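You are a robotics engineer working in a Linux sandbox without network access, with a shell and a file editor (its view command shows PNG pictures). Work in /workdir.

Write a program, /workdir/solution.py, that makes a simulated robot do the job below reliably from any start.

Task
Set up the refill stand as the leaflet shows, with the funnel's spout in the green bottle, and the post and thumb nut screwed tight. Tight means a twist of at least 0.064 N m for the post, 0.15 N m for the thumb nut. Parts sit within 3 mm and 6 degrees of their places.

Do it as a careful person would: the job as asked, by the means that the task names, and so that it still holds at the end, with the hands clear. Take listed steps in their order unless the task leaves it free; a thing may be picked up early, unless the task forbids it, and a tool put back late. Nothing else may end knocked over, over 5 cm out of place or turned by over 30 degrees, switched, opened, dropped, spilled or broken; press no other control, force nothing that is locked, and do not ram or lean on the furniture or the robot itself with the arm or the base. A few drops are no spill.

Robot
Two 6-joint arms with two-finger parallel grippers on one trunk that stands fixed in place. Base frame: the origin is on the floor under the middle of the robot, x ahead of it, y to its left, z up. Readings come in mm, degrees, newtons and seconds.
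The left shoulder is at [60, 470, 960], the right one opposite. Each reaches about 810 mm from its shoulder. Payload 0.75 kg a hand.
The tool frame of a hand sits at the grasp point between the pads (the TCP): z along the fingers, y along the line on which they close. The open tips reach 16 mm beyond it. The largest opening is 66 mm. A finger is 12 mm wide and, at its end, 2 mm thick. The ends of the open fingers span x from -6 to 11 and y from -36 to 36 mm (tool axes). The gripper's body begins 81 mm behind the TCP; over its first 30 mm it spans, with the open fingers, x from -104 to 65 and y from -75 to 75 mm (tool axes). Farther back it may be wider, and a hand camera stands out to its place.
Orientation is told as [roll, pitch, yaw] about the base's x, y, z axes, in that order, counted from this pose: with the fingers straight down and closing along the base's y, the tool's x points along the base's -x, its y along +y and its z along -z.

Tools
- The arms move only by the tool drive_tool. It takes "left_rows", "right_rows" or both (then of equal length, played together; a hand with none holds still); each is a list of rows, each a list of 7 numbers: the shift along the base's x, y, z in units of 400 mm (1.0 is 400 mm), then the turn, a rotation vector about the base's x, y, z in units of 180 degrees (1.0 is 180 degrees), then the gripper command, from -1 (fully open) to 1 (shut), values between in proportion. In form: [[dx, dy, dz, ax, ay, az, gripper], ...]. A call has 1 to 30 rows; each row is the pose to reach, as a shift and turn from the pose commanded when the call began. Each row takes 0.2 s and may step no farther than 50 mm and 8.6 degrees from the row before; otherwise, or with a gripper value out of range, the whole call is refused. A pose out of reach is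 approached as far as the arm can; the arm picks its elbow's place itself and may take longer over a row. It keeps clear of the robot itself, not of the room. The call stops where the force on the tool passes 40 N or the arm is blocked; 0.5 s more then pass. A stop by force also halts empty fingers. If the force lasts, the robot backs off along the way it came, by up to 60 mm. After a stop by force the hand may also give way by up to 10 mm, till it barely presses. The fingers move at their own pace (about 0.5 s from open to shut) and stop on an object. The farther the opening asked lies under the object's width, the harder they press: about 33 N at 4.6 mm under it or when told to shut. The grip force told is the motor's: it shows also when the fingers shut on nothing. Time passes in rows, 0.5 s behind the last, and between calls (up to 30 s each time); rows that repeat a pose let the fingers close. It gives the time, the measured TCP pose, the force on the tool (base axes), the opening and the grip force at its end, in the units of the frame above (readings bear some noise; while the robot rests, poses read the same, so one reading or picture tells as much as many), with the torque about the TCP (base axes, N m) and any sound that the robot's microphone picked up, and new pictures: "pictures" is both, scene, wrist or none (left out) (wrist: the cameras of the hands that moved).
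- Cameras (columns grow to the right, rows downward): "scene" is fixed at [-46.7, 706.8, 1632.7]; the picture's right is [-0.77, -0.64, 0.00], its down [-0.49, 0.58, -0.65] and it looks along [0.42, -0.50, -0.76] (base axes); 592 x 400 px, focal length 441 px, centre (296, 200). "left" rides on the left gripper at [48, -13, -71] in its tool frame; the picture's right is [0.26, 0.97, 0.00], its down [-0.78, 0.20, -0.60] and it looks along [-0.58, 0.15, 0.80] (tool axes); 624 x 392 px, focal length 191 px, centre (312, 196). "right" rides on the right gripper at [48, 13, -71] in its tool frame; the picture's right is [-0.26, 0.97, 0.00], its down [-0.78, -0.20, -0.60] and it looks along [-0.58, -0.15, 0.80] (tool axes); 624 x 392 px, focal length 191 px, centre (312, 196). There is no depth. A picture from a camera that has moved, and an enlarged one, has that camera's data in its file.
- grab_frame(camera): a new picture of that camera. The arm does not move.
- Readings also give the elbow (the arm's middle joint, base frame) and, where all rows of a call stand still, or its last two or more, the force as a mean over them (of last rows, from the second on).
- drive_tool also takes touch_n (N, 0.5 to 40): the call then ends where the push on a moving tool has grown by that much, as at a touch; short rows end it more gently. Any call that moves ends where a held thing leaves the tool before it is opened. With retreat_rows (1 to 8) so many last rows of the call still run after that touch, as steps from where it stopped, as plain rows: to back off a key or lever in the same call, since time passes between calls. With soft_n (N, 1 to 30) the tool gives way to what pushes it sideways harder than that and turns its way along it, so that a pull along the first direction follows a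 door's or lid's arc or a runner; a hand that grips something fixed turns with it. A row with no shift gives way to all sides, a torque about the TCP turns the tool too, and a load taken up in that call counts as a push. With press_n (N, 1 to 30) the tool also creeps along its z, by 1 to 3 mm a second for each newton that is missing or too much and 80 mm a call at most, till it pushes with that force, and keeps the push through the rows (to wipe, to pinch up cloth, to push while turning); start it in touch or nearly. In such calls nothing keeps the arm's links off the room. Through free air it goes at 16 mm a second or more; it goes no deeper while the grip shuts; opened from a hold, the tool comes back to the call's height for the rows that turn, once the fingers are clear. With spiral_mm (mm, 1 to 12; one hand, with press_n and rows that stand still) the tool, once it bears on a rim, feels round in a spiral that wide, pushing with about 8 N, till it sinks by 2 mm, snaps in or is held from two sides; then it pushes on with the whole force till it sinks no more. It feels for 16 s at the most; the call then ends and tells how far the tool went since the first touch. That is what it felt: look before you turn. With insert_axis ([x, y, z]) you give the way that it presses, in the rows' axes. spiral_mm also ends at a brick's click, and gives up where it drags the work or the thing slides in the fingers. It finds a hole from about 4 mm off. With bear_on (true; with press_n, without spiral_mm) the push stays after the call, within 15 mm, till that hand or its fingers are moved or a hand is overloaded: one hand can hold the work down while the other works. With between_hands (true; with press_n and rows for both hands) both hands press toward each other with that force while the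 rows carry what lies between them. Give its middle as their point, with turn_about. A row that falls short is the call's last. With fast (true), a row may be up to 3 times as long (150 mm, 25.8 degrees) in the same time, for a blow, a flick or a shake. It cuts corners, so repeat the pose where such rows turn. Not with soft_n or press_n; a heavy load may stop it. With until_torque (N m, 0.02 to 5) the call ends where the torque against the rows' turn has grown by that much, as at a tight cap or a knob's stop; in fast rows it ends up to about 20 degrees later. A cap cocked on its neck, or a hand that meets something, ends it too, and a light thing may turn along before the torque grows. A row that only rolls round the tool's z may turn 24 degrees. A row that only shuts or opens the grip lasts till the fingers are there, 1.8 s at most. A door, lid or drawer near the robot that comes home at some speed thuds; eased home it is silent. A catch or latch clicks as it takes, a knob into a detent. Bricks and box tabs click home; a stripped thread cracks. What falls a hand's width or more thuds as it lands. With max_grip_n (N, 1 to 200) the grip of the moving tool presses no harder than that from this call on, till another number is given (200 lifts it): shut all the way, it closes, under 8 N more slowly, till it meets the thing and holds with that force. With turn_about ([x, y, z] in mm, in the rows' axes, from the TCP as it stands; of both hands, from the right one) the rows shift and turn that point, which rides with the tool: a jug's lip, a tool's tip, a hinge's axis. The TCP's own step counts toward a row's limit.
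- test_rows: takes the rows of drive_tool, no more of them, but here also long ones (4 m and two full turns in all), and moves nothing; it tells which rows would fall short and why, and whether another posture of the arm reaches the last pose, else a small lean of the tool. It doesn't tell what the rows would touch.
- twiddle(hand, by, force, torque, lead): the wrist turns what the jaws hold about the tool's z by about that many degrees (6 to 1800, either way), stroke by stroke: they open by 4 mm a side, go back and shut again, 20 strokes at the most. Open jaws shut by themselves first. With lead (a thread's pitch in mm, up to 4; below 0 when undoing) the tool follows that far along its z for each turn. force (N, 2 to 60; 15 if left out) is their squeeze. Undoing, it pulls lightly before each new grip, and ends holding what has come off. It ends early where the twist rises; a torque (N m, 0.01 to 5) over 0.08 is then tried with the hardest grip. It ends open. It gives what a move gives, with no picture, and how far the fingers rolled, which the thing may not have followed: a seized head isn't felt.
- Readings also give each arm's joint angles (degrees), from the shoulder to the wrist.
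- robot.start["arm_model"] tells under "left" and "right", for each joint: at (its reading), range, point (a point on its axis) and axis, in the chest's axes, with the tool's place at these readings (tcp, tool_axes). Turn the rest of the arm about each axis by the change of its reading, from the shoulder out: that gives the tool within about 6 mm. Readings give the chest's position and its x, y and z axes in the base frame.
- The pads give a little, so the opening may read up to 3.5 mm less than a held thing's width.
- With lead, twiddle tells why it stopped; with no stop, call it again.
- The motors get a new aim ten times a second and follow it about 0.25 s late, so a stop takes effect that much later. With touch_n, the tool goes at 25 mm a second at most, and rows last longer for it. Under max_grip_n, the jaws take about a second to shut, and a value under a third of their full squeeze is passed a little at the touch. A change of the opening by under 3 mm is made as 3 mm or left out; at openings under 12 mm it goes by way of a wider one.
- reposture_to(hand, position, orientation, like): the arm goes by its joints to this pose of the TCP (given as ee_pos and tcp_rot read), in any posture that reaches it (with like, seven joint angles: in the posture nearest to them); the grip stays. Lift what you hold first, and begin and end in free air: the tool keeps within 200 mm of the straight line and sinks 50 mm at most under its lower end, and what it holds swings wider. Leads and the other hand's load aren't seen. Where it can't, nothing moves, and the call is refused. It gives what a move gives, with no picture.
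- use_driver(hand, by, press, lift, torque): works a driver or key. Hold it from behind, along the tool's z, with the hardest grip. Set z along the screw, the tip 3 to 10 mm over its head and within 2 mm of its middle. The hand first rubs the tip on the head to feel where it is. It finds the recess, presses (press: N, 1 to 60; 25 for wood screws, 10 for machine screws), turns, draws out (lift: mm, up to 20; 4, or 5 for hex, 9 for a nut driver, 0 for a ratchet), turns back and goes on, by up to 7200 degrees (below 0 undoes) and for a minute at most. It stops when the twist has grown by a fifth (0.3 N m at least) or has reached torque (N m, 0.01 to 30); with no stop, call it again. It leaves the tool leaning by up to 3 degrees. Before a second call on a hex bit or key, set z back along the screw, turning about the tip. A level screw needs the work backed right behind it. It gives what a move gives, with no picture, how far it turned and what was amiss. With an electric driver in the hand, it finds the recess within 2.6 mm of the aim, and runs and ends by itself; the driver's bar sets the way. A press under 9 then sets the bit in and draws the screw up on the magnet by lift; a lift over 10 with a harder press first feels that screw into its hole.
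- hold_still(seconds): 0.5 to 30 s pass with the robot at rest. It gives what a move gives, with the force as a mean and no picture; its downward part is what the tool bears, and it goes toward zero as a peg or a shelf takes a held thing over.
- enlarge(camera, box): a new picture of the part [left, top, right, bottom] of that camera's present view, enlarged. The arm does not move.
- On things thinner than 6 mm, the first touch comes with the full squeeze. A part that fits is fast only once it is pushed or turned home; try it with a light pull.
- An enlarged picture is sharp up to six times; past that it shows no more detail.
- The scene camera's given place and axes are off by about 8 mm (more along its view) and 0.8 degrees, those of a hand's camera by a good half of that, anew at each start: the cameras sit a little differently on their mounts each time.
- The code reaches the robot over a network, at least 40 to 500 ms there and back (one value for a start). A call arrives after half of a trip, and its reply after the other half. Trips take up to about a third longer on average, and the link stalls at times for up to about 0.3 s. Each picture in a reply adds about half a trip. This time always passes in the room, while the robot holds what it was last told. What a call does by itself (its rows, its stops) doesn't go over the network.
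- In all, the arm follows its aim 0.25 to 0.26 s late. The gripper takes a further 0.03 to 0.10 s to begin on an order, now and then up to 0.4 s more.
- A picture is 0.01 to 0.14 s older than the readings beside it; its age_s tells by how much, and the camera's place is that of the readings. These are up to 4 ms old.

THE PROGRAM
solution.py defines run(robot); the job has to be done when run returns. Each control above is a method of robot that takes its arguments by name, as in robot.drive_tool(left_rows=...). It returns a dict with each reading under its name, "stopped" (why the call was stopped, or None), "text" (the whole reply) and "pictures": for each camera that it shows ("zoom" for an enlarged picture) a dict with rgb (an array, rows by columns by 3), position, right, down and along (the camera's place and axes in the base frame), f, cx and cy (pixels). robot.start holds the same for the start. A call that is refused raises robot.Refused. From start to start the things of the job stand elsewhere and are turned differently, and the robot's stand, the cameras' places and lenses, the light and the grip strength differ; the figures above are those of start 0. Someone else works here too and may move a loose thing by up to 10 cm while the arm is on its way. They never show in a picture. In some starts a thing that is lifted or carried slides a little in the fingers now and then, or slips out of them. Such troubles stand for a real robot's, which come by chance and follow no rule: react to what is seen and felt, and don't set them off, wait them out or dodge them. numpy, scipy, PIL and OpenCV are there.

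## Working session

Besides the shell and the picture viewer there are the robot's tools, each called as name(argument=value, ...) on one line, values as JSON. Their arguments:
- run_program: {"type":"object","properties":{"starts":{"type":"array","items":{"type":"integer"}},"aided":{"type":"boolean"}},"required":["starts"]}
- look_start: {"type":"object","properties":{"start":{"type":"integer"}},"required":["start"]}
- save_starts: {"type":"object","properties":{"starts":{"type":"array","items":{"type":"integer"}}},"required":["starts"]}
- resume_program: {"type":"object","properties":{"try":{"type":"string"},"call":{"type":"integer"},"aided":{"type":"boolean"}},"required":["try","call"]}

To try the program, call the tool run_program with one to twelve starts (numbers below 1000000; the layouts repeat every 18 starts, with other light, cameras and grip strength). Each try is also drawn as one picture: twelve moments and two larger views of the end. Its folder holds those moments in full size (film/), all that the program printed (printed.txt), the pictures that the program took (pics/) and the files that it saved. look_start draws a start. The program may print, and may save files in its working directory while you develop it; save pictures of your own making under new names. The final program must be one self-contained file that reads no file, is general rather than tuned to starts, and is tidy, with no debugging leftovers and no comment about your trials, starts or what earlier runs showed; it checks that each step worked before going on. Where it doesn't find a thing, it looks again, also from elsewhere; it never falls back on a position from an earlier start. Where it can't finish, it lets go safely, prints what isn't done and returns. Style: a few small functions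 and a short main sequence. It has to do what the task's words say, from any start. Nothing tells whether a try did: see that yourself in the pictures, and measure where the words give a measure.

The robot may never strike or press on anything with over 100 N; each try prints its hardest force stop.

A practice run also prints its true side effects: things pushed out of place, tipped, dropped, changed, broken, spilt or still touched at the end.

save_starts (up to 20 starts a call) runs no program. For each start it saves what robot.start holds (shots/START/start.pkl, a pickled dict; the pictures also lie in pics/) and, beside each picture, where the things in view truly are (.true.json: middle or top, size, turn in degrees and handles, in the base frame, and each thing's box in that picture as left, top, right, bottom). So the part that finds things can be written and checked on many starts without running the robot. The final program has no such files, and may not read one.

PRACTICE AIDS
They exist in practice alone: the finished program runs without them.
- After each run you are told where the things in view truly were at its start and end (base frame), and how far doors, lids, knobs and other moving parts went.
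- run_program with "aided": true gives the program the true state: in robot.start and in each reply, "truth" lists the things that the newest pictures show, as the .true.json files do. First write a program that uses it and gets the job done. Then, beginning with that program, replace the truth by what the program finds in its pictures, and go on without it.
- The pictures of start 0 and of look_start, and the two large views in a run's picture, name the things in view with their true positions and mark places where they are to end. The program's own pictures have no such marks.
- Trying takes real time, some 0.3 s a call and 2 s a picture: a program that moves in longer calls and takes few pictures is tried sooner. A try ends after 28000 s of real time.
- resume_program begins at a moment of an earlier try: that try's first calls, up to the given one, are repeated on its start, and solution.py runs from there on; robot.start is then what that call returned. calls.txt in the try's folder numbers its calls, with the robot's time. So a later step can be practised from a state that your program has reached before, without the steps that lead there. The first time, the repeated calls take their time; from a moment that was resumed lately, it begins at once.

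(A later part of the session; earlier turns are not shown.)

```bash
cd /workdir && wc -l src/*.py && cat src/f_find.py
```

```text
  156 src/a_kin.py
   70 src/b_shapes.py
  181 src/c_vision.py
  197 src/d_belief.py
  204 src/e_arm.py
  193 src/f_find.py
  252 src/g_plan.py
   93 src/g_push.py
  524 src/h_job.py
 1870 total
# ---------------------------------------------------------------- finding the things

# Mean and spread of log(red / green), log(blue / green) and log(brightness).
TINTS = {'wood': (.37, -.85, 4.5, .055, .2, .3), 'board': (-.11, 0, 4.6, .03, .03, .25),
         'teal': (-.23, -.07, 4.5, .06, .04, .3), 'black': (.02, -.09, 3.5, .08, .08, .3),
         'grey': (0, -.08, 4.25, .04, .04, .22), 'white': (.03, -.14, 4.95, .04, .05, .3),
         'glare': (0, -.03, 5.5, .05, .15, .12), 'red': (.74, -.19, 4.4, .2, .1, .45),
         'yellow': (.19, -.9, 4.8, .055, .35, .5), 'green': (-.45, -.67, 4.1, .15, .17, .4),
         'blue': (-.4, .35, 4.2, .12, .12, .5)}
LOOKS = {'post board': ['board'], 'funnel board': ['board'], 'leaflet': ['white', 'glare'], 'foot': ['teal'],
         'post': ['grey', 'white', 'glare', 'black'], 'sleeve': ['black'], 'cup': ['yellow'], 'bottle': ['green'],
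         'ring arm': ['red'], 'thumb nut': ['yellow', 'glare'], 'funnel': ['white', 'glare', 'grey'], 'strainer': ['blue'],
         'lid': ['grey']}
# The ways in which things rest, as they are laid out and, besides, after a fall.
RESTS = {'leaflet': [ry(29)], 'bottle': [ry(0), ry(90)], 'funnel': [ry(0), ry(71)]}
FALLEN = {'post': [ry(90)], 'sleeve': [ry(90)], 'cup': [ry(90), ry(180)], 'thumb nut': [ry(90)], 'funnel': [ry(180)],
          'strainer': [ry(90), ry(180)], 'lid': [ry(138.5), ry(180)],
          'ring arm': [ry(pitch) @ turn([roll, 0, 0]) for pitch, roll in ((-6.6, 90), (-6.6, -90), (12.9, 180))]}
YAWS = {'leaflet': range(-30, 31, 3), 'foot': range(0, 360, 6), 'ring arm': range(0, 360, 8),
        **{board: range(-120, -59, 4) for board in BOARDS}}
REGIONS = {'post board': ((240, 560), (-450, -150)), 'funnel board': ((240, 560), (0, 350)),
           'leaflet': ((500, 800), (-150, 400))}
WORKTOP = (190, 680), (-600, 460)


def floor_at(belief, places):
    """The height of the table, a board or the foot under each place."""
    height = np.full(np.shape(places)[:-1], TABLE)
    for slab in filter(belief.__contains__, (*BOARDS, 'foot')):
        corner = SHAPES[slab][0][1][1]
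        height[(np.abs(apply(inv(belief[slab]), places)) < corner)[..., :2].all(-1)] = TABLE + corner[2]
    return height


def grid(x, y, step):
    return np.mgrid[x[0]:x[1] + 0.1:step, y[0]:y[1] + 0.1:step, 0:1].reshape(3, -1).T


def read(pic, camera, image, points, unseen=0):
    """An image's values where the picture shows these points."""
    uv = pic.pixels(apply(inv(camera), points)).reshape(-1, 2)
    values, shown = np.full((len(uv),) + image.shape[2:], unseen, np.float32), np.nonzero(pic.shows(uv))[0]
    for k in range(0, len(shown), 30000):
        values[shown[k:k + 30000]] = sample(image, uv[None, shown[k:k + 30000]])[0]
    return values.reshape(points.shape[:-1] + image.shape[2:])


def tint_shares(pic, camera):
    """How likely each pixel is to have each tint. The table and the boards tell the camera's colour cast."""
    r, g, b = np.log(cv2.GaussianBlur(pic.rgb.astype(np.float32), (0, 0), 0.9) + 8).transpose(2, 0, 1)
    x, tints = np.dstack([r - g, b - g, (r + g + b) / 3]), np.array(list(TINTS.values()), np.float32)
    top = read(pic, camera, x, grid((250, 500), (-450, 350), 6) + TABLE * UP)
    for width in (2, 1.5, 1):
        miss = top[:, None] - tints[:2, :3]
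        w = np.exp(-0.5 * ((miss / tints[:2, 3:] / width) ** 2).sum(2))[..., None] / tints[:2, 3:] ** 2
        cast = (w * miss).sum((0, 1)) / (w.sum((0, 1)) + 10 / tints[1, 3:] ** 2)
        x, top = x - cast, top - cast
    like = np.array([np.exp(-0.5 * (((x - t[:3]) / t[3:]) ** 2).sum(2)) for t in tints])
    return dict(zip(TINTS, like / (like.sum(0) + 0.02)))


class Clues:
    """What a wide picture tells of one thing: where its colour is, and where edges are."""

    def __init__(self, belief, pic, name):
        self.belief, self.pic, self.name, self.camera = belief, pic, name, belief.camera(pic)[0]
        pic.shares = pic.shares or tint_shares(pic, self.camera)
        size = np.ptp(SKIN[name], axis=0).max()
        self.step, blur = 3 + size / 35, 1 + size / 140
        self.blinds = {n: T for n, T in belief.world().items() if n != 'leaflet' and name in GRIPS}
        self.colour = sum(pic.shares[t] for t in LOOKS[name])
        self.blob = self.colour * (1 - 0.7 * cv2.blur(self.colour, (int(size * 2),) * 2))
        soft = cv2.GaussianBlur(pic.soft, (0, 0), blur)
        gv, gu = np.gradient(3 * soft - 2 * soft.mean(2, keepdims=True), axis=(0, 1))
        doubled = np.dstack([(gu * gu - gv * gv).mean(2), 2 * (gu * gv).mean(2)])
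        strength = norm(doubled, axis=2, keepdims=True) + 1e-6
        self.edges = doubled / strength * np.minimum(np.sqrt(strength) * blur / 7, 1)

    def at(self, image, points, unseen=0):
        return read(self.pic, self.camera, image, points, unseen)

    def places(self, rest):
        """Where, over the table and before the leaflet, the thing's middle may be."""
        places, eye, shares = grid(*REGIONS.get(self.name, WORKTOP), self.step), self.camera[:3, 3], self.pic.shares
        height = SKIN[self.name] @ rest[2]
        places[:, 2] = TABLE
        if self.name not in REGIONS:
            places[:, 2] = floor_at(self.belief, places)
            top = cv2.blur(shares['wood'] + shares['board'] + shares['teal'], (61, 61))
            places = places[self.at(top, places, 1) > 0.2] + UP * (height.mean() - height.min())
            places = places[self.at(cv2.dilate(self.blob, np.ones((11, 11))), places) > 0.25]
            if 'leaflet' in self.belief:
                return places[first_hit('leaflet', self.belief['leaflet'], eye, places - eye) > 1.03]
            return places
        return places + UP * (height.mean() - height.min())

    def guesses(self, rests):
        """Poses in which the thing would cover most of its colour."""
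        middle, out = SKIN[self.name].mean(0), []
        body, sign = SKIN[self.name][np.linspace(0, len(SKIN[self.name]) - 1, 50).astype(int)], np.ones(50)
        if self.name == 'leaflet':
            body = np.array(list(itertools.product([0], np.linspace(-228, 228, 16), (-18, 14, 50))))
            sign = np.where((np.abs(body[:, 1]) < 210) & (body[:, 2] > 0), 1., -1.)
        for rest in rests:
            places, found = self.places(rest), []
            yaws = YAWS.get(self.name, range(0, 360, 12) if abs(rest[2, 2]) < 0.99 else [0])
            for R in (rz(yaw) @ rest for yaw in yaws if len(places)):
                cover = self.at(self.blob, places[:, None] + (body - middle) @ R.T, 0.15) @ sign
                for _ in range(2 if len(yaws) > 1 else 10):
                    k = cover.argmax()
                    found.append((cover[k], pose(places[k] - R @ middle, R)))
                    cover[norm(places - places[k], axis=1) < 25] = 0
            out += [T for cover, T in sorted(found, key=lambda f: -f[0])[:40] if cover > 0.5 * max(f[0] for f in found)]
        return out

    def support(self, T, shifts):
        """The sum of how well edges and colour bear out the thing's edges, for each shift of T; and their weight."""
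        e, normal = visible_edges(self.pic, self.camera, self.name, {**self.blinds, self.name: T})
        weight, outline = 0.4 + 0.6 * e[:, 9], e[e[:, 9] > 0]
        doubled = np.c_[normal[:, 0] ** 2 - normal[:, 1] ** 2, 2 * normal.prod(1)] * weight[:, None]
        hair = outline[:, 6:9] / norm(outline[:, 6:9], axis=1, keepdims=True) * self.step / 1.5
        inside, outside = (self.at(self.colour, apply(T, outline[:, :3] + d) + shifts) for d in (-hair, hair))
        along = (self.at(self.edges, apply(T, e[:, :3]) + shifts) * doubled).sum((1, 2))
        return 0.6 * along + 0.4 * (inside * (1 - 0.6 * outside)).mean(1) * weight.sum() if len(outline) else 0 * along, weight.sum()


def clues(belief, pics, name):
    return [Clues(belief, pic, name) for pic in pics]


def rank(views, guesses, reach=3):
    """The guessed poses, each shifted by a few steps to where it fits best, with their scores; the likeliest first."""
    span = -reach * views[0].step, reach * views[0].step
    shifts, tried, ranked = grid(span, span, views[0].step / 2)[:, None], [], []
    for T in guesses:
        if all(np.abs(between(T, G) / [8, 8, 8, 1, 1, 1]).max() > 1 for G in tried):
            tried.append(T)
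            votes = [view.support(T, shifts) for view in views]
            score = sum(v[0] for v in votes) / (sum(v[1] for v in votes) + 10)
            ranked.append((score.max(), shift(T, shifts[score.argmax(), 0])))
    return sorted(ranked, key=lambda r: -r[0])


def tie(belief, pics, name):
    """Brings the errors of the arm that took the pictures roughly into line with a thing that the other arm found."""
    (T, J), (C, Jc) = belief.locate(name), belief.camera(pics[0])
    score, seen = rank(clues(belief, pics, name), [T], 5)[0]
    D = (J - carry(Jc, T[:3, 3] - C[:3, 3]))[:2]
    note('tie', score, (seen - T)[:2, 3])
    belief.x += belief.P @ D.T @ np.linalg.solve(D @ belief.P @ D.T, (seen - T)[:2, 3]) * (score > 0.33)
    observe(belief, pics, [name], 5)


def rest_spread(belief, name, T):
    """How far a thing may be off a guess: little in height and lean where it stands on a level floor."""
    skin = apply(T, SKIN[name])
    around = skin + 6 * (skin - skin.mean(0)) / norm(skin - skin.mean(0), axis=1, keepdims=True)
    if name in BOARDS or abs(T[2, 2]) > 0.99 and not np.ptp(floor_at(belief, around)):
        return [30, 30, 0.3, 0.3, 0.3, 8]
    return [30, 30, 3, 8, 8, 8]


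def overlaps(belief, name):
    """Whether a part would take up the room of another thing."""
    others = np.vstack([apply(T, SKIN[n]) for n, T in belief.world().items() if n != name])
    others = others[others[:, 2] > TABLE + BOARD + 3]
    return (cKDTree(others).query(apply(belief[name], SKIN[name]))[0] < 4.5).mean() > 0.3


def find(belief, pics, name, hints=(), fallen=False):
    """Searches the pictures for a thing, round the hinted poses first, and puts it into the belief if it is found."""
    belief.anchor.pop(name, None)
    start, best, views = belief.state(), (0.5, None), clues(belief, pics, name)
    for T in hints:
        belief.put(name, T, np.full(6, 0.5))
        share, state = search(belief, pics, name, [2, 2, 3.5, 7, 7, 3] if fallen else [1.5, 1.5, 2, 1.5, 1.5, 3])
        note('hint', name, share)
        best = max(best, (share, state), key=lambda b: b[0])
        belief.restore(start)
    rests = RESTS.get(name, [ry(0)]) + FALLEN.get(name, []) * fallen
    ranked = rank(views, [T for view in views for T in view.guesses(rests)]) if best[0] < SURE + 0.06 * fallen else []
    for score, T in ranked[:4 + 4 * fallen]:
        if score > max(0.33, 0.85 * ranked[0][0]):
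            belief.put(name, T, rest_spread(belief, name, T))
            share = fit(belief, pics, [name], 3 + np.ptp(SKIN[name], axis=0).max() / 50).get(name, 0)
            if share * min(1, 0.5 + score) > best[0] and not (name in GRIPS and overlaps(belief, name)):
                best = share * min(1, 0.5 + score), belief.state()
            belief.restore(start)
    belief.restore(best[1] or start)
    note('find', name, np.array([r[0] for r in ranked[:4]]), round(best[0], 2))
    return best[0] * (best[1] is not None)
```

```bash
cd /workdir && cat src/b_shapes.py src/c_vision.py
```

```text
# ---------------------------------------------------------------- the shapes of the things and of the hand

TABLE, BOARD = 750., 6.
STUD, RECESS = -50., 28.


def lathe(*profile, x=0., y=0.):
    """A body of revolution; the profile is a run of (radius, height)."""
    return 'lathe', np.array([x, y, 0.]), np.array(profile, float)


def box(x0, x1, y0, y1, z0, z1, bevel=0.5):
    return 'box', np.array([[x0, y0, z0], [x1, y1, z1]], float), bevel


SHAPES = {
    'post board': [box(-95, 95, -105, 105, 0, 6, 2.4),
                   lathe((12, 6), (10.4, 6), (10.4, 50.4), (7.4, 50.8), (7.4, 6), x=-45, y=65)],
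    'funnel board': [box(-105, 105, -105, 105, 0, 6, 2.4),
                     lathe((22, 6), (20.2, 6), (20.2, 61.3), (15.4, 61.3), (15.4, 6), x=55, y=60)],
    'leaflet': [box(0, 1.5, -210, 210, 0, 297)],
    'foot': [box(-85, 85, -50, 50, 0, 16, 1.8),
             lathe((6, 16.5), (3.9, 16.5), (3.9, 29.3), (3, 30.3), (0, 30.3), x=STUD),
             lathe((40, 16), (31.3, 16), (29.8, 14.5), (29.8, 10), (0, 10), x=RECESS)],
    'post': [lathe((0, 0), (6, 0), (6, 143.4), (5.4, 144), (4, 144), (4, 165), (3, 166), (0, 166))],
    'sleeve': [lathe((6.5, 0), (11, 0), (11, 117.4), (10.4, 118), (7.5, 118), (6.5, 117), (6.5, 0))],
    'cup': [lathe((0, 0), (28, 0), (29, 1), (29, 23.3), (28.3, 24), (20.9, 24), (19.6, 22.7), (19.6, 4), (0, 4))],
    'bottle': [lathe((0, 0), (17, 0), (19, 2), (19, 78.5), (18.6, 79.9), (9.7, 80.2), (9.7, 92), (7.9, 91.7),
                     (7.9, 70), (0, 70))],
    'ring arm': [lathe((6.4, 0), (13.3, 0), (14, 0.7), (14, 29.4), (13.4, 30), (6.4, 29.5), (6.4, 0)),
                 lathe((15.5, 0), (23, 0), (23, 10), (15.5, 10), (15.5, 0), x=RECESS - STUD),
                 box(12, 57, -8, 8, 0, 11.3)],
    'thumb nut': [lathe((4.3, 0), (14, 0), (14, 13.2), (13.2, 14), (5.1, 14), (4.3, 13.2), (4.3, 0))],
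    'funnel': [lathe((0, 0), (3.8, 0), (4.6, 22), (14.8, 38), (14.8, 46), (16.8, 46), (29, 70), (29, 84),
                     (26.6, 83.5), (26.6, 70.3), (13, 48), (0, 30))],
    'strainer': [lathe((0, 0), (25, 0), (26.1, 1.1), (26.1, 9.5), (29, 9.5), (29, 21), (25, 21), (23.9, 19.9),
                       (23.9, 2), (22, 2), (22, 1), (0, 1))],
    'lid': [lathe((0, 0), (23.3, 0), (23.3, 7.4), (29, 7.4), (29, 9.4), (28.6, 9.8), (6.7, 9.8), (6.7, 17.2), (9, 17.2),
                  (9, 27), (8, 28), (0, 28))],
}
BOARDS = 'post board', 'funnel board'

FINGER_EDGES = np.array([[(-1.6, -0.07, 16), (-23, 5.85, -45)], [(-1.6, -0.07, 16), (8.4, 0, 16.1)],
                         [(8.15, 2.03, 16), (14.2, 15.11, -14)]])
FINGER = [np.array([(-2, 0, 16), (8.5, 0, 16), (8.5, 2, 16), (-2, 2, 16), (-23.5, 5.8, -46), (15.5, 17, -18),
                    (17.5, 5, -46), (-17, 5, -70), (17.5, 5, -62)]),
          np.array([(15.5, 16, -16), (17.5, 30, -24), (18.5, 38, -32), (18.5, 39, -42), (18.5, 30, -62),
                    (17.5, 5, -62), (-17, 5, -70), (-17, 35, -38)])]
PALM = [np.array(list(itertools.product(*span)), float) for span in (
    [(-24, 34), (-76, 76), (-101, -78)], [(-115, 0), (-25, 25), (-140, -93)], [(30, 66), (-26, 26), (-90, -63)],
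    [(-40, 40), (-40, 40), (-230, -95)])]


def surface(shape, step):
    """Points all over a shape, about step apart."""
    out = []
    for kind, a, b in shape:
        if kind == 'box':
            out += itertools.product(*(np.linspace(lo, hi, int((hi - lo) / step) + 2) for lo, hi in a.T))
            continue
        for p, q in zip(b, b[1:]):
            for r, z in np.linspace(p, q, int(norm(q - p) / step) + 1, endpoint=False):
                around = np.linspace(0, 2 * np.pi, 4 * int(1.6 * r / step + 1), endpoint=False)
                out += list(a + np.c_[r * np.cos(around), r * np.sin(around), z + 0 * around])
    return np.array(out)


SKIN = {name: surface(shape, 20 if name == 'leaflet' else 8) for name, shape in SHAPES.items()}


# ---------------------------------------------------------------- edges in pictures

def lathe_edges(profile, eye, step):
    run = np.diff(profile, axis=0)
    length = norm(run, axis=1)
    normal = run[:, ::-1] * [1, -1] / length[:, None]
    away, toward = np.hypot(eye[0], eye[1]) + 1e-6, np.arctan2(eye[1], eye[0])
    out = []
    for k, (r, z) in enumerate(profile):
        a = np.linspace(0, 2 * np.pi, max(10, int(2 * np.pi * r / step)) * (r > 0), endpoint=False)
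        sides = normal[max(k - 1, 0):k + 1]
        facing = np.outer(away * np.cos(a - toward) - r, sides[:, 0]) + (eye[2] - z) * sides[:, 1] > 0
        outline = facing[:, 0] != facing[:, -1]
        keep = outline | (facing.all(1) & (sides[0] @ sides[-1] < 0.9))
        c, s, (wide, high) = np.cos(a[keep]), np.sin(a[keep]), sides.mean(0) * 0.2
        out.append(np.c_[r * c, r * s, z + 0 * c, -s, c, 0 * c, wide * c, wide * s, high + 0 * c, outline[keep]])
    for k, (nr, nz) in enumerate(normal):
        c = (nr * profile[k, 0] + nz * (profile[k, 1] - eye[2])) / (nr * away) if nr > 0.05 else 2
        if abs(c) < 1:
            n = int(length[k] / step) + 1
            r, z = (profile[k] + np.outer((np.arange(n) + 0.5) / n, run[k])).T
            for a in toward + np.arccos(c) * np.array([-1, 1]):
                radial = np.array([np.cos(a), np.sin(a), 0])
                rest = np.r_[(radial * run[k, 0] + UP * run[k, 1]) / length[k], (radial * nr + UP * nz) * 0.2, 1]
                out.append(np.c_[np.outer(r, radial) + np.outer(z, UP), np.tile(rest, (n, 1))])
    return np.vstack(out)


def box_edges(corners, bevel, eye, step):
    out = [np.zeros((0, 10))]
    for along, a, b in itertools.product(range(3), (0, 1), (0, 1)):
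        i, j = (along + 1) % 3, (along + 2) % 3
        p, sign, bulge = np.zeros((3, 3))
        sign[i], sign[j], p[i], p[j] = 2 * a - 1, 2 * b - 1, corners[a, i], corners[b, j]
        p -= sign * bevel
        sight = (eye - p) * sign
        if (sight[i] > 0) != (sight[j] > 0):
            lo, hi = corners[:, along] + [bevel + 1, -bevel - 1]
            n = int(abs(hi - lo) / step) + 1
            bulge[i], bulge[j] = abs(sight[j]), abs(sight[i])
            points = np.tile(p + sign * bulge * bevel / norm(bulge), (n, 1))
            points[:, along] = lo + (hi - lo) * (np.arange(n) + 0.5) / n
            out.append(np.c_[points, np.tile(np.r_[np.eye(3)[along], sign * 0.8, 1], (n, 1))])
    return np.vstack(out)


def edges(name, eye, step):
    """A thing's edges as seen from eye. A row holds a point, its tangent, a hair outward and 1 for an outline."""
    return np.vstack([lathe_edges(b, eye - a, step) + np.r_[a, np.zeros(7)] if kind == 'lathe'
                      else box_edges(a, b, eye, step) for kind, a, b in SHAPES[name]])


def lathe_hit(profile, eye, rays):
    best = np.full(len(rays), np.inf)
    flat, cross = (rays[:, :2] ** 2).sum(1), rays[:, :2] @ eye[:2]
    near = np.nonzero(eye[:2] @ eye[:2] - cross ** 2 / flat < profile[:, 0].max() ** 2)[0]
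    if len(near):
        flat, cross, dz = flat[near, None], cross[near, None], rays[near, 2:]
        (r0, z0), (widen, rise) = profile[:-1].T, np.diff(profile, axis=0).T
        rise = np.where(rise == 0, 0.01, rise)
        slope = widen / rise
        at = r0 + slope * (eye[2] - z0)
        A, B, C = flat - (slope * dz) ** 2, cross - at * slope * dz, eye[:2] @ eye[:2] - at ** 2
        root = B * B - A * C
        t = (-B + np.sqrt(np.abs(root)) * np.array([-1, 1])[:, None, None]) / A
        share = (eye[2] + t * dz - z0) / rise
        t[(root < 0) | (share < 0) | (share > 1) | (t < 0)] = np.inf
        best[near] = t.min((0, 2))
    return best


def first_hit(name, T, eye, rays):
    """How far along each ray, in ray lengths, the thing at pose T is first met."""
    eye, rays = apply(inv(T), eye), rays @ T[:3, :3]
    rays, best = np.where(np.abs(rays) < 1e-9, 1e-9, rays), np.inf
    for kind, a, b in SHAPES[name]:
        if kind == 'box':
            core = a + np.array([[0.4], [-0.4]]) * b - [[0, 0, 0], [0, 0, 6 * (name == 'foot')]]
            t = (core[:, None] - eye) / rays
            enter, leave = t.min(0).max(1), t.max(0).min(1)
            best = np.minimum(best, np.where((enter < leave) & (enter > 0), enter, np.inf))
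        else:
            best = np.minimum(best, lathe_hit(b, eye - a, rays))
    return best


def sample(image, uv):
    uv = uv.astype(np.float32)
    return cv2.remap(image, uv[..., 0], uv[..., 1], cv2.INTER_LINEAR, borderMode=cv2.BORDER_REPLICATE)


class Picture:
    """A hand camera's picture, with the motor angles at which it was taken."""

    def __init__(self, shot, side, motors):
        self.rgb, self.side, self.motors = shot['rgb'], side, motors
        self.soft = cv2.GaussianBlur(np.sqrt(self.rgb.astype(np.float32) + 6) * 16, (0, 0), 0.7)
        self.f, self.centre = shot['f'], np.array([shot['cx'], shot['cy']]) - 0.5
        self.size = np.array(self.rgb.shape[1::-1])
        self.free, self.shares = np.ones(self.rgb.shape[:2], np.uint8), None

    def pixels(self, local):
        return self.centre + self.f * local[..., :2] / np.maximum(local[..., 2:], 1e-3)

    def shows(self, uv, margin=3):
        inside = ((uv > margin) & (uv < self.size - 1 - margin)).all(-1)
        at = np.clip(uv, 0, self.size - 1).round().astype(int)
        return inside & (self.free[at[..., 1], at[..., 0]] > 0)

    def mask_fingers(self, mount, gap):
        for side, hull in itertools.product((-1, 1), FINGER):
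            uv = self.pixels(apply(inv(mount), (hull + [0, gap / 2, 0]) * [1, side, 1]))
            cv2.fillConvexPoly(self.free, cv2.convexHull(np.clip(uv, -2e4, 2e4).round().astype(np.int32)), 0)
        self.free = cv2.erode(self.free, np.ones((3, 3), np.uint8), iterations=2 + int(self.f / 300))
        return self

    def peaks(self, uv, normal, reach):
        """Where, within reach pixels across each edge point, the colour steps, and how clearly; a mesh counts little."""
        line = uv[:, None] + normal[:, None] * np.arange(-reach - 1, reach + 2)[:, None]
        along = normal[:, None, ::-1] * [1, -1] * (2.5 if self.f > 330 else 1)
        colour = sum(sample(self.soft, line + k * along) for k in range(-2, 3)) / 5
        step = colour[:, 2:] - colour[:, :-2]
        grey = step.mean(2, keepdims=True)
        strength = np.sqrt(grey[..., 0] ** 2 + 2 * ((step - grey) ** 2).sum(2)) * self.shows(line[:, 1:-1], 1)
        a, b, c = strength[:, :-2], strength[:, 1:-1], strength[:, 2:]
        peak = (b > a) & (b >= c) & (a > 0) & (c > 0)
        offset = np.arange(1 - reach, reach) + 0.5 * (a - c) / np.minimum(a - 2 * b + c, -1e-6) * peak
        weight = peak * np.clip((b - 2.5) / 10, 0, 1) * (0.6 + 0.4 * np.minimum(b / 60, 1))
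        crowd = cv2.boxFilter(weight, -1, (25, 1), normalize=False, borderType=cv2.BORDER_CONSTANT)
        return offset, weight / np.maximum(1, crowd / 2.7) ** 3


def visible_edges(pic, camera, name, world):
    """The edges of a thing that a picture should show, and their normals in it; world holds all poses."""
    T, eye = world[name], camera[:3, 3]
    e = edges(name, apply(inv(T), eye), max(0.6, 4 * norm(eye - apply(T, SKIN[name].mean(0))) / pic.f))
    local = inv(camera) @ T
    p = apply(local, e[:, :3])
    e = e[(p[:, 2] > 15) & pic.shows(pic.pixels(p))]
    for other in world:
        if len(e):
            rays = apply(T, e[:, :3] + e[:, 6:9]) - eye
            e = e[first_hit(other, world[other], eye, rays) > 1 - 0.5 / norm(rays, axis=1)]
    d = pic.pixels(apply(local, e[:, :3] + 0.1 * e[:, 3:6])) - pic.pixels(apply(local, e[:, :3]))
    return e, d[:, ::-1] * [1, -1] / (norm(d, axis=1, keepdims=True) + 1e-9)


def finger_outline(pic, mount, gap):
    """Points on the fingers' outlines, their pixels and their outward normals there."""
    line = np.repeat([0, 1, 2], (30, 8, 20))
    share = np.r_[np.linspace(.06, .94, 30), np.linspace(.2, .8, 8), np.linspace(.08, .92, 20)][:, None]
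    run = (FINGER_EDGES[:, 1] - FINGER_EDGES[:, 0])[line]
    outward = np.array([(-.3, -1, 0), (0, -.5, 1), (1, 1, 0)])[line]
    P, run, outward = (np.vstack([v * [1, -1, 1], v])
                       for v in (FINGER_EDGES[line, 0] + run * share + [0, gap / 2, 0], run, outward))
    uv, ahead, out = (pic.pixels(apply(inv(mount), P + d)) for d in (0, run / 100, outward))
    normal = (ahead - uv)[:, ::-1] * [1, -1]
    return P, uv, normal * (np.sign((normal * (out - uv)).sum(1)) / norm(normal, axis=1))[:, None]


def find_mount(pics, gap, nominal):
    """The camera's true pose in the tool frame, from the open fingers, and the share of their outline found."""
    P, _, normal = finger_outline(pics[0], nominal, gap)
    shifts = np.mgrid[-12:13, -12:13, -12:13].reshape(3, -1).T
    uv, grey = pics[0].pixels(apply(inv(nominal), P - shifts[:, None])), pics[0].soft.mean(2)
    contrast = sample(grey, uv + 2 * normal) - sample(grey, uv - 2 * normal)
    d = np.r_[shifts[np.clip(contrast, -25, 25).sum(1).argmax()], 0., 0, 0]
    for width in (1., .6, .4, .3, .2, .2):
        seen = []
        for pic in pics:
            P, uv, normal = finger_outline(pic, nudge(nominal, d), gap)
            offset, w = pic.peaks(uv, normal, 20)
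            w = w * np.exp(-0.5 * (offset / np.hypot(width * pic.f / 90, 0.7)) ** 2)
            ok, place = w.sum(1) > 0.2, (uv * normal).sum(1) + (w * offset).sum(1) / (w.sum(1) + 1e-9)
            seen.append((pic, P[ok], normal[ok], place[ok]))
        d = least_squares(lambda v: np.concatenate([v / [3, 3, 3, .3, .3, .3]] + [
            (pic.pixels(apply(inv(nudge(nominal, v)), P)) * n).sum(1) - at for pic, P, n, at in seen]),
            d, loss='soft_l1').x
    return nudge(nominal, d), len(seen[0][1]) / len(uv)
```

```bash
cd /workdir && cat src/a_kin.py src/d_belief.py
```

```text
"""Sets up the refill stand. Lengths are in mm, angles in degrees, poses are 4 x 4 matrices."""
import collections
import contextlib
import itertools

import cv2
import numpy as np
from scipy.optimize import least_squares
from scipy.spatial import ConvexHull, cKDTree
from scipy.spatial.transform import Rotation as Rot

norm = np.linalg.norm


def note(*words):
    pass


class Trouble(Exception):
    """A step did not work out; tells why, and which thing should be looked for anew."""

    def __init__(self, why, about=None):
        super().__init__(why)
        self.about = about


# ---------------------------------------------------------------- poses and the arms' kinematics

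UP = np.array([0., 0., 1.])
DOWN = np.diag([-1., 1., -1.])
SHOULDER = {'left': np.array([60., 470., 960.]), 'right': np.array([60., -470., 960.])}
SIDES, OTHER = ('left', 'right'), {'left': 'right', 'right': 'left'}
UPPER, BEND, FORE, HAND = 305.85, 11.23, 300., 199.8
Q_MIN = np.array([-170, -95, 30, -165, 16, -165.])
Q_MAX = np.array([170, 65, 165, 165, 120, 165.])
STIFFNESS = np.array([1.15, 4, 3, 1.1, 1.5, .2])  # N m a degree


def turn(vector):
    return Rot.from_rotvec(vector, degrees=True).as_matrix()


def rz(a):
    c, s = np.cos(np.radians(a)), np.sin(np.radians(a))
    return np.array([[c, -s, 0], [s, c, 0], [0, 0, 1]])


def ry(a):
    c, s = np.cos(np.radians(a)), np.sin(np.radians(a))
    return np.array([[c, 0, s], [0, 1, 0], [-s, 0, c]])


def pose(p=(0, 0, 0), R=np.eye(3)):
    T = np.eye(4)
    T[:3, :3], T[:3, 3] = R, p
    return T


def inv(T):
    return pose(-T[:3, :3].T @ T[:3, 3], T[:3, :3].T)


def apply(T, points):
    return np.asarray(points) @ T[:3, :3].T + T[:3, 3]


def shift(T, d):
    return pose(T[:3, 3] + d, T[:3, :3])


def nudge(T, d):
    return pose(T[:3, 3] + d[:3], turn(d[3:]) @ T[:3, :3])


def between(A, B):
    return np.r_[B[:3, 3] - A[:3, 3], Rot.from_matrix(B[:3, :3] @ A[:3, :3].T).as_rotvec(degrees=True)]


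def carry(J, lever):
    """The motions J (six rows) as they are felt at the end of a lever."""
    return np.vstack([J[:3] + np.radians(np.cross(J[3:].T, lever)).T, J[3:]])


def bearing(v):
    return np.degrees(np.arctan2(v[1], v[0]))


def angle(a, b):
    return np.degrees(np.arccos(np.clip(a @ b / norm(a) / norm(b), -1, 1)))


def swing(a, b):
    """The least turn that takes direction a to b."""
    axis = np.cross(a, b)
    return turn(axis / (norm(axis) + 1e-12) * angle(a, b))


def wrap(a):
    return (a + 180) % 360 - 180


def aim(azimuth, tilt=0):
    """A tool that points down, its fingers swung by tilt toward azimuth and its camera on the other side."""
    return rz(azimuth) @ ry(180 - tilt)


def links(side, q):
    """The elbow's and the wrist's places, the tool's pose and the joints' axes."""
    base = rz(q[0])
    elbow = SHOULDER[side] + base @ ry(q[1] + BEND)[:, 2] * UPPER
    fore = base @ ry(q[1] + q[2])
    wrist = elbow + fore[:, 2] * FORE
    rolled = fore @ rz(q[3])
    R = rolled @ ry(q[4]) @ rz(q[5])
    axes = np.array([UP, base[:, 1], base[:, 1], fore[:, 2], rolled[:, 1], R[:, 2]])
    return elbow, wrist, pose(wrist + R[:, 2] * HAND, R), axes


def forward(side, q):
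    return links(side, q)[2]


def jacobian(side, q):
    """The tool's motion per degree of each joint, and the share of the arm's weight that each joint bears."""
    elbow, wrist, T, axes = links(side, q)
    pivots = np.array([SHOULDER[side], SHOULDER[side], elbow, wrist, wrist, wrist])
    masses = np.array([(SHOULDER[side] + elbow) / 2, (elbow + wrist) / 2, wrist + T[:3, 2] * 80])
    levers = np.array([(masses[k:] - p).sum(0) for k, p in zip((0, 0, 1, 2, 2, 2), pivots)])
    load = (np.cross(UP, levers) * axes).sum(1) / 600
    return np.hstack([np.radians(np.cross(axes, T[:3, 3] - pivots)), axes]).T, load


def bending(side, q, direction):
    """For each newton pushed in this direction: how far the soft joints give, and the tool with them."""
    J = jacobian(side, q)[0][:3]
    bend = np.degrees(J.T @ direction) / 1000 / STIFFNESS
    return bend, direction @ J @ bend


def inverse(side, T):
    """The joint angles for a tool pose; out of reach, those of the stretched arm."""
    w = T[:3, 3] - T[:3, 2] * HAND - SHOULDER[side]
    c = np.clip((w @ w - UPPER ** 2 - FORE ** 2) / (2 * UPPER * FORE), -1, 1)
    bend = np.arccos(c)
    lean = np.arctan2(np.hypot(w[0], w[1]), w[2]) - np.arctan2(FORE * np.sin(bend), UPPER + FORE * c)
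    q = np.degrees([np.arctan2(w[1], w[0]), lean, bend]) + [0, -BEND, BEND]
    M = (rz(q[0]) @ ry(q[1] + q[2])).T @ T[:3, :3]
    wrist = np.arctan2(M[1, 2], M[0, 2]), np.arccos(np.clip(M[2, 2], -1, 1)), np.arctan2(M[2, 1], -M[2, 0])
    return np.r_[q, np.degrees(wrist)]


def leeway(q):
    """How far the joint nearest to the end of its useful range is from it."""
    return min((q - Q_MIN).min(), (Q_MAX - q).min())


# ---------------------------------------------------------------- where the things and the hands truly are

LIKE, SURE = 0.45, 0.62
WANDER = np.array([.6, .6, .6, .13, .13, .13])
ARM_SPREAD = np.r_[1.5, 1.5, 1.5, 3.5, 2, 4, .4, 1.5, 2.5, 2.5, 6, 6, 5, .4, .4, 1.5, WANDER]


def true_tool(side, motors, errors):
    """The tool's pose at these motor angles, and how it moves with the arm's errors.

    The errors are the joints' offsets, their sag, the base's shift and lean, the hand's length and a local rest."""
    load = jacobian(side, motors)[1]
    q = motors + errors[:6] + load * np.r_[0, errors[6:10], 0]
    J, T = jacobian(side, q)[0], forward(side, q)
    base = carry(np.eye(6)[:, :5], T[:3, 3] - SHOULDER[side])
    B = np.c_[J, (J * load)[:, 1:5], base, np.r_[T[:3, 2], 0, 0, 0], np.eye(6)]
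    return nudge(T, B[:, 10:] @ errors[10:]), B


class Belief:
    """A Kalman filter over both arms' errors and the poses of all things; a thing may ride on a hand or a thing."""

    def __init__(self):
        spreads = {**{side: ARM_SPREAD for side in SHOULDER}, **{name: np.ones(6) for name in SHAPES}}
        ends = np.cumsum([len(s) for s in spreads.values()])
        self.slot = {name: np.arange(end - len(s), end) for (name, s), end in zip(spreads.items(), ends)}
        self.x, self.P = np.zeros(ends[-1]), np.diag(np.concatenate(list(spreads.values())) ** 2)
        self.anchor, self.motors, self.mount, self.looked_at = {}, {}, {}, {}

    def __contains__(self, name):
        return name in SHOULDER or name in self.anchor and self.anchor[name][0] in (None, *SHOULDER, *self.anchor)

    def __getitem__(self, name):
        return self.locate(name)[0]

    def world(self):
        return {name: self[name] for name in self.anchor if name in self}

    def locate(self, name, motors=None):
        """The pose of a thing or a hand, and how it moves with the state."""
        J, k = np.zeros((6, len(self.x))), self.slot[name]
        if name in SHOULDER:
            T, J[:, k] = true_tool(name, self.motors[name] if motors is None else motors, self.x[k])
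            return T, J
        if name not in self.anchor:
            raise Trouble('the %s is not found' % name, name)
        parent, local = self.anchor[name]
        base, J = self.locate(parent) if parent else (np.eye(4), J)
        T = base @ nudge(local, self.x[k])
        J = carry(J, T[:3, 3] - base[:3, 3])
        J[:, k] = np.kron(np.eye(2), base[:3, :3])
        return T, J

    def family(self, name):
        """A thing and all that ride on it."""
        return [name] + [n for n, (parent, _) in self.anchor.items() if parent == name]

    def camera(self, pic):
        (T, J), mount = self.locate(pic.side, pic.motors), self.mount[pic.side]
        return T @ mount, carry(J, T[:3, :3] @ mount[:3, 3])

    def put(self, name, T, spread, parent=None):
        """Starts a thing anew at T; the spread is along and about its parent's axes."""
        k = self.slot[name]
        self.anchor[name] = parent, inv(self[parent]) @ T if parent else T
        self.x[k] = self.P[k] = self.P[:, k] = 0
        self.loosen(name, spread)

    def move(self, name, T):
        """Moves a thing, and what rides on it, without changing how sure its pose is."""
        parent, local = self.anchor[name]
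        self.x[self.slot[name]] = between(local, inv(self[parent]) @ T if parent else T)

    def strays(self, name, spread):
        """The six ways in which a thing may stray by this spread; in a hand, it turns about the pads."""
        parent, local = self.anchor.get(name, (None, None))
        return carry(np.diag(spread), local[:3, 3] - 8 * UP if parent in SHOULDER else np.zeros(3))

    def loosen(self, name, spread):
        k, ways = self.slot[name][-6:], self.strays(name, spread)
        self.P[np.ix_(k, k)] += ways @ ways.T

    def state(self):
        return self.x.copy(), self.P.copy(), dict(self.anchor)

    def restore(self, state):
        self.x, self.P, self.anchor = state[0].copy(), state[1].copy(), dict(state[2])

    def age(self, side):
        """Lets an arm's local error wander by as much as the arm has moved since its last look."""
        k, moved = self.slot[side][-6:], norm(self.motors[side] - self.looked_at.get(side, 0))
        kept = 0.97 * np.exp(-moved / 50)
        self.x[k] *= kept
        self.P[k] *= kept
        self.P[:, k] *= kept
        self.loosen(side, WANDER * np.sqrt(1 - kept ** 2))
        self.looked_at[side] = self.motors[side]

    def motors_for(self, side, T):
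        """The motor angles that truly bring the tool to T."""
        errors, q = self.x[self.slot[side]], inverse(side, T)
        B = true_tool(side, q - errors[:6], errors)[1]
        q = inverse(side, nudge(T, -B[:, 10:] @ errors[10:])) - errors[:6]
        return q - jacobian(side, q)[1] * np.r_[0, errors[6:10], 0]


def middle(belief, name):
    return apply(belief[name], SKIN[name].mean(0))


class Trace:
    """A thing's edges in one picture, with the colour steps near each."""

    def __init__(self, belief, pic, name, world, camera):
        self.pic, self.name = pic, name
        self.e, self.normal = visible_edges(pic, camera[0], name, world)
        if len(self.e):
            self.at, D, self.scale = self.project(belief.locate(name), camera)
            self.doubt = np.sqrt(((D @ belief.P) * D).sum(1).mean()) / self.scale

    def project(self, thing, camera):
        """How far along their normals the edges lie, how that moves with the state, and the pixels per mm."""
        (T, J), (C, Jc) = thing, camera
        P = apply(T, self.e[:, :3])
        local = apply(inv(C), P)
        z, self.uv = local[:, 2:], self.pic.pixels(local)
        d = self.pic.f / z * np.c_[self.normal, -(self.normal * local[:, :2]).sum(1) / z[:, 0]] @ C[:3, :3].T
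        D = np.c_[d, np.radians(np.cross(P - T[:3, 3], d))] @ (J - carry(Jc, T[:3, 3] - C[:3, 3]))
        return (self.uv * self.normal).sum(1), D, self.pic.f / np.median(z)

    def gather(self, width):
        offset, self.weight = self.pic.peaks(self.uv, self.normal, int(min(2.5 * width * self.scale, 62)) + 12)
        self.place, self.width = self.at[:, None] + offset, width

    def pull(self, belief, camera, narrowing):
        """The normal equations by which the colour steps pull on the state."""
        at, D, scale = self.project(belief.locate(self.name), camera)
        width, miss = max(0.2, self.width * narrowing) * scale, self.place - at[:, None]
        w = self.weight * np.exp(-0.5 * (miss / np.hypot(width, 0.7)) ** 2)
        total = w.sum(1) + 1e-9
        self.found = total / (total + 0.15)
        W = self.found * (0.5 + 0.5 * self.e[:, 9]) / (0.25 + 0.25 * width ** 2) / max(1, len(at) / 50)
        return D.T @ (D * W[:, None]), D.T @ (W * (w * miss).sum(1) / total)


def fit(belief, pics, names, widest=16):
    """Updates the belief till the things' edges lie on the pictures'; gives each one's share of outline found."""
    prior, info = belief.x.copy(), np.linalg.inv(belief.P)
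    for stage in range(5):
        world, cameras = belief.world(), {p: belief.camera(p) for p in pics}
        traces = [t for t in (Trace(belief, p, n, world, cameras[p]) for p in pics for n in names) if len(t.e) > 5]
        for t in traces:
            t.gather(min(1.3 * t.doubt + 0.3, widest) / 3 ** stage)
        last = all(t.width < 0.5 for t in traces)
        for narrowing in np.geomspace(1, 0.33, 5):
            H, g, cameras = info.copy(), info @ (prior - belief.x), {p: belief.camera(p) for p in pics}
            for t in traces:
                dH, dg = t.pull(belief, cameras[t.pic], narrowing)
                H, g = H + dH, g + dg
            belief.x += np.linalg.solve(H, g) * (1 if last else 1.3)
        if last:
            break
    belief.P = np.linalg.inv(H)
    found = {n: np.concatenate([t.found[t.e[:, 9] > 0] for t in traces if t.name == n] + [[]]) for n in names}
    return {n: f.mean() for n, f in found.items() if len(f) >= 15}


def observe(belief, pics, names, widest=16):
    """Like fit, but what does not look as it should is left out of the update."""
    before, names = belief.state(), [n for n in names if n in belief]
    scores = fit(belief, pics, names, widest)
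    good = [n for n in scores if scores[n] > LIKE]
    if len(good) < len(scores):
        belief.restore(before)
        scores.update(fit(belief, pics, good, widest))
    return scores


def likeness(belief, scores, name, unseen=0):
    """How well a thing and those that ride on it look as they should."""
    shares = [scores[n] for n in belief.family(name) if n in scores]
    return (np.mean(shares) + shares[0]) / 2 if shares else unseen


def search(belief, pics, name, spread):
    """Fits a thing from several starts round its believed pose. Gives the best score and state; changes nothing."""
    start, best, ways = belief.state(), (0, None), belief.strays(name, spread).T[np.greater(spread, 3)]
    for seed in [np.zeros(6), *ways, *-ways]:
        if best[0] < 0.72:
            belief.loosen(name, spread)
            belief.x[belief.slot[name]] += 1.3 * seed
            score = likeness(belief, fit(belief, pics, belief.family(name), 6), name)
            best = max(best, (score, belief.state()), key=lambda b: b[0])
            belief.restore(start)
    return best
```

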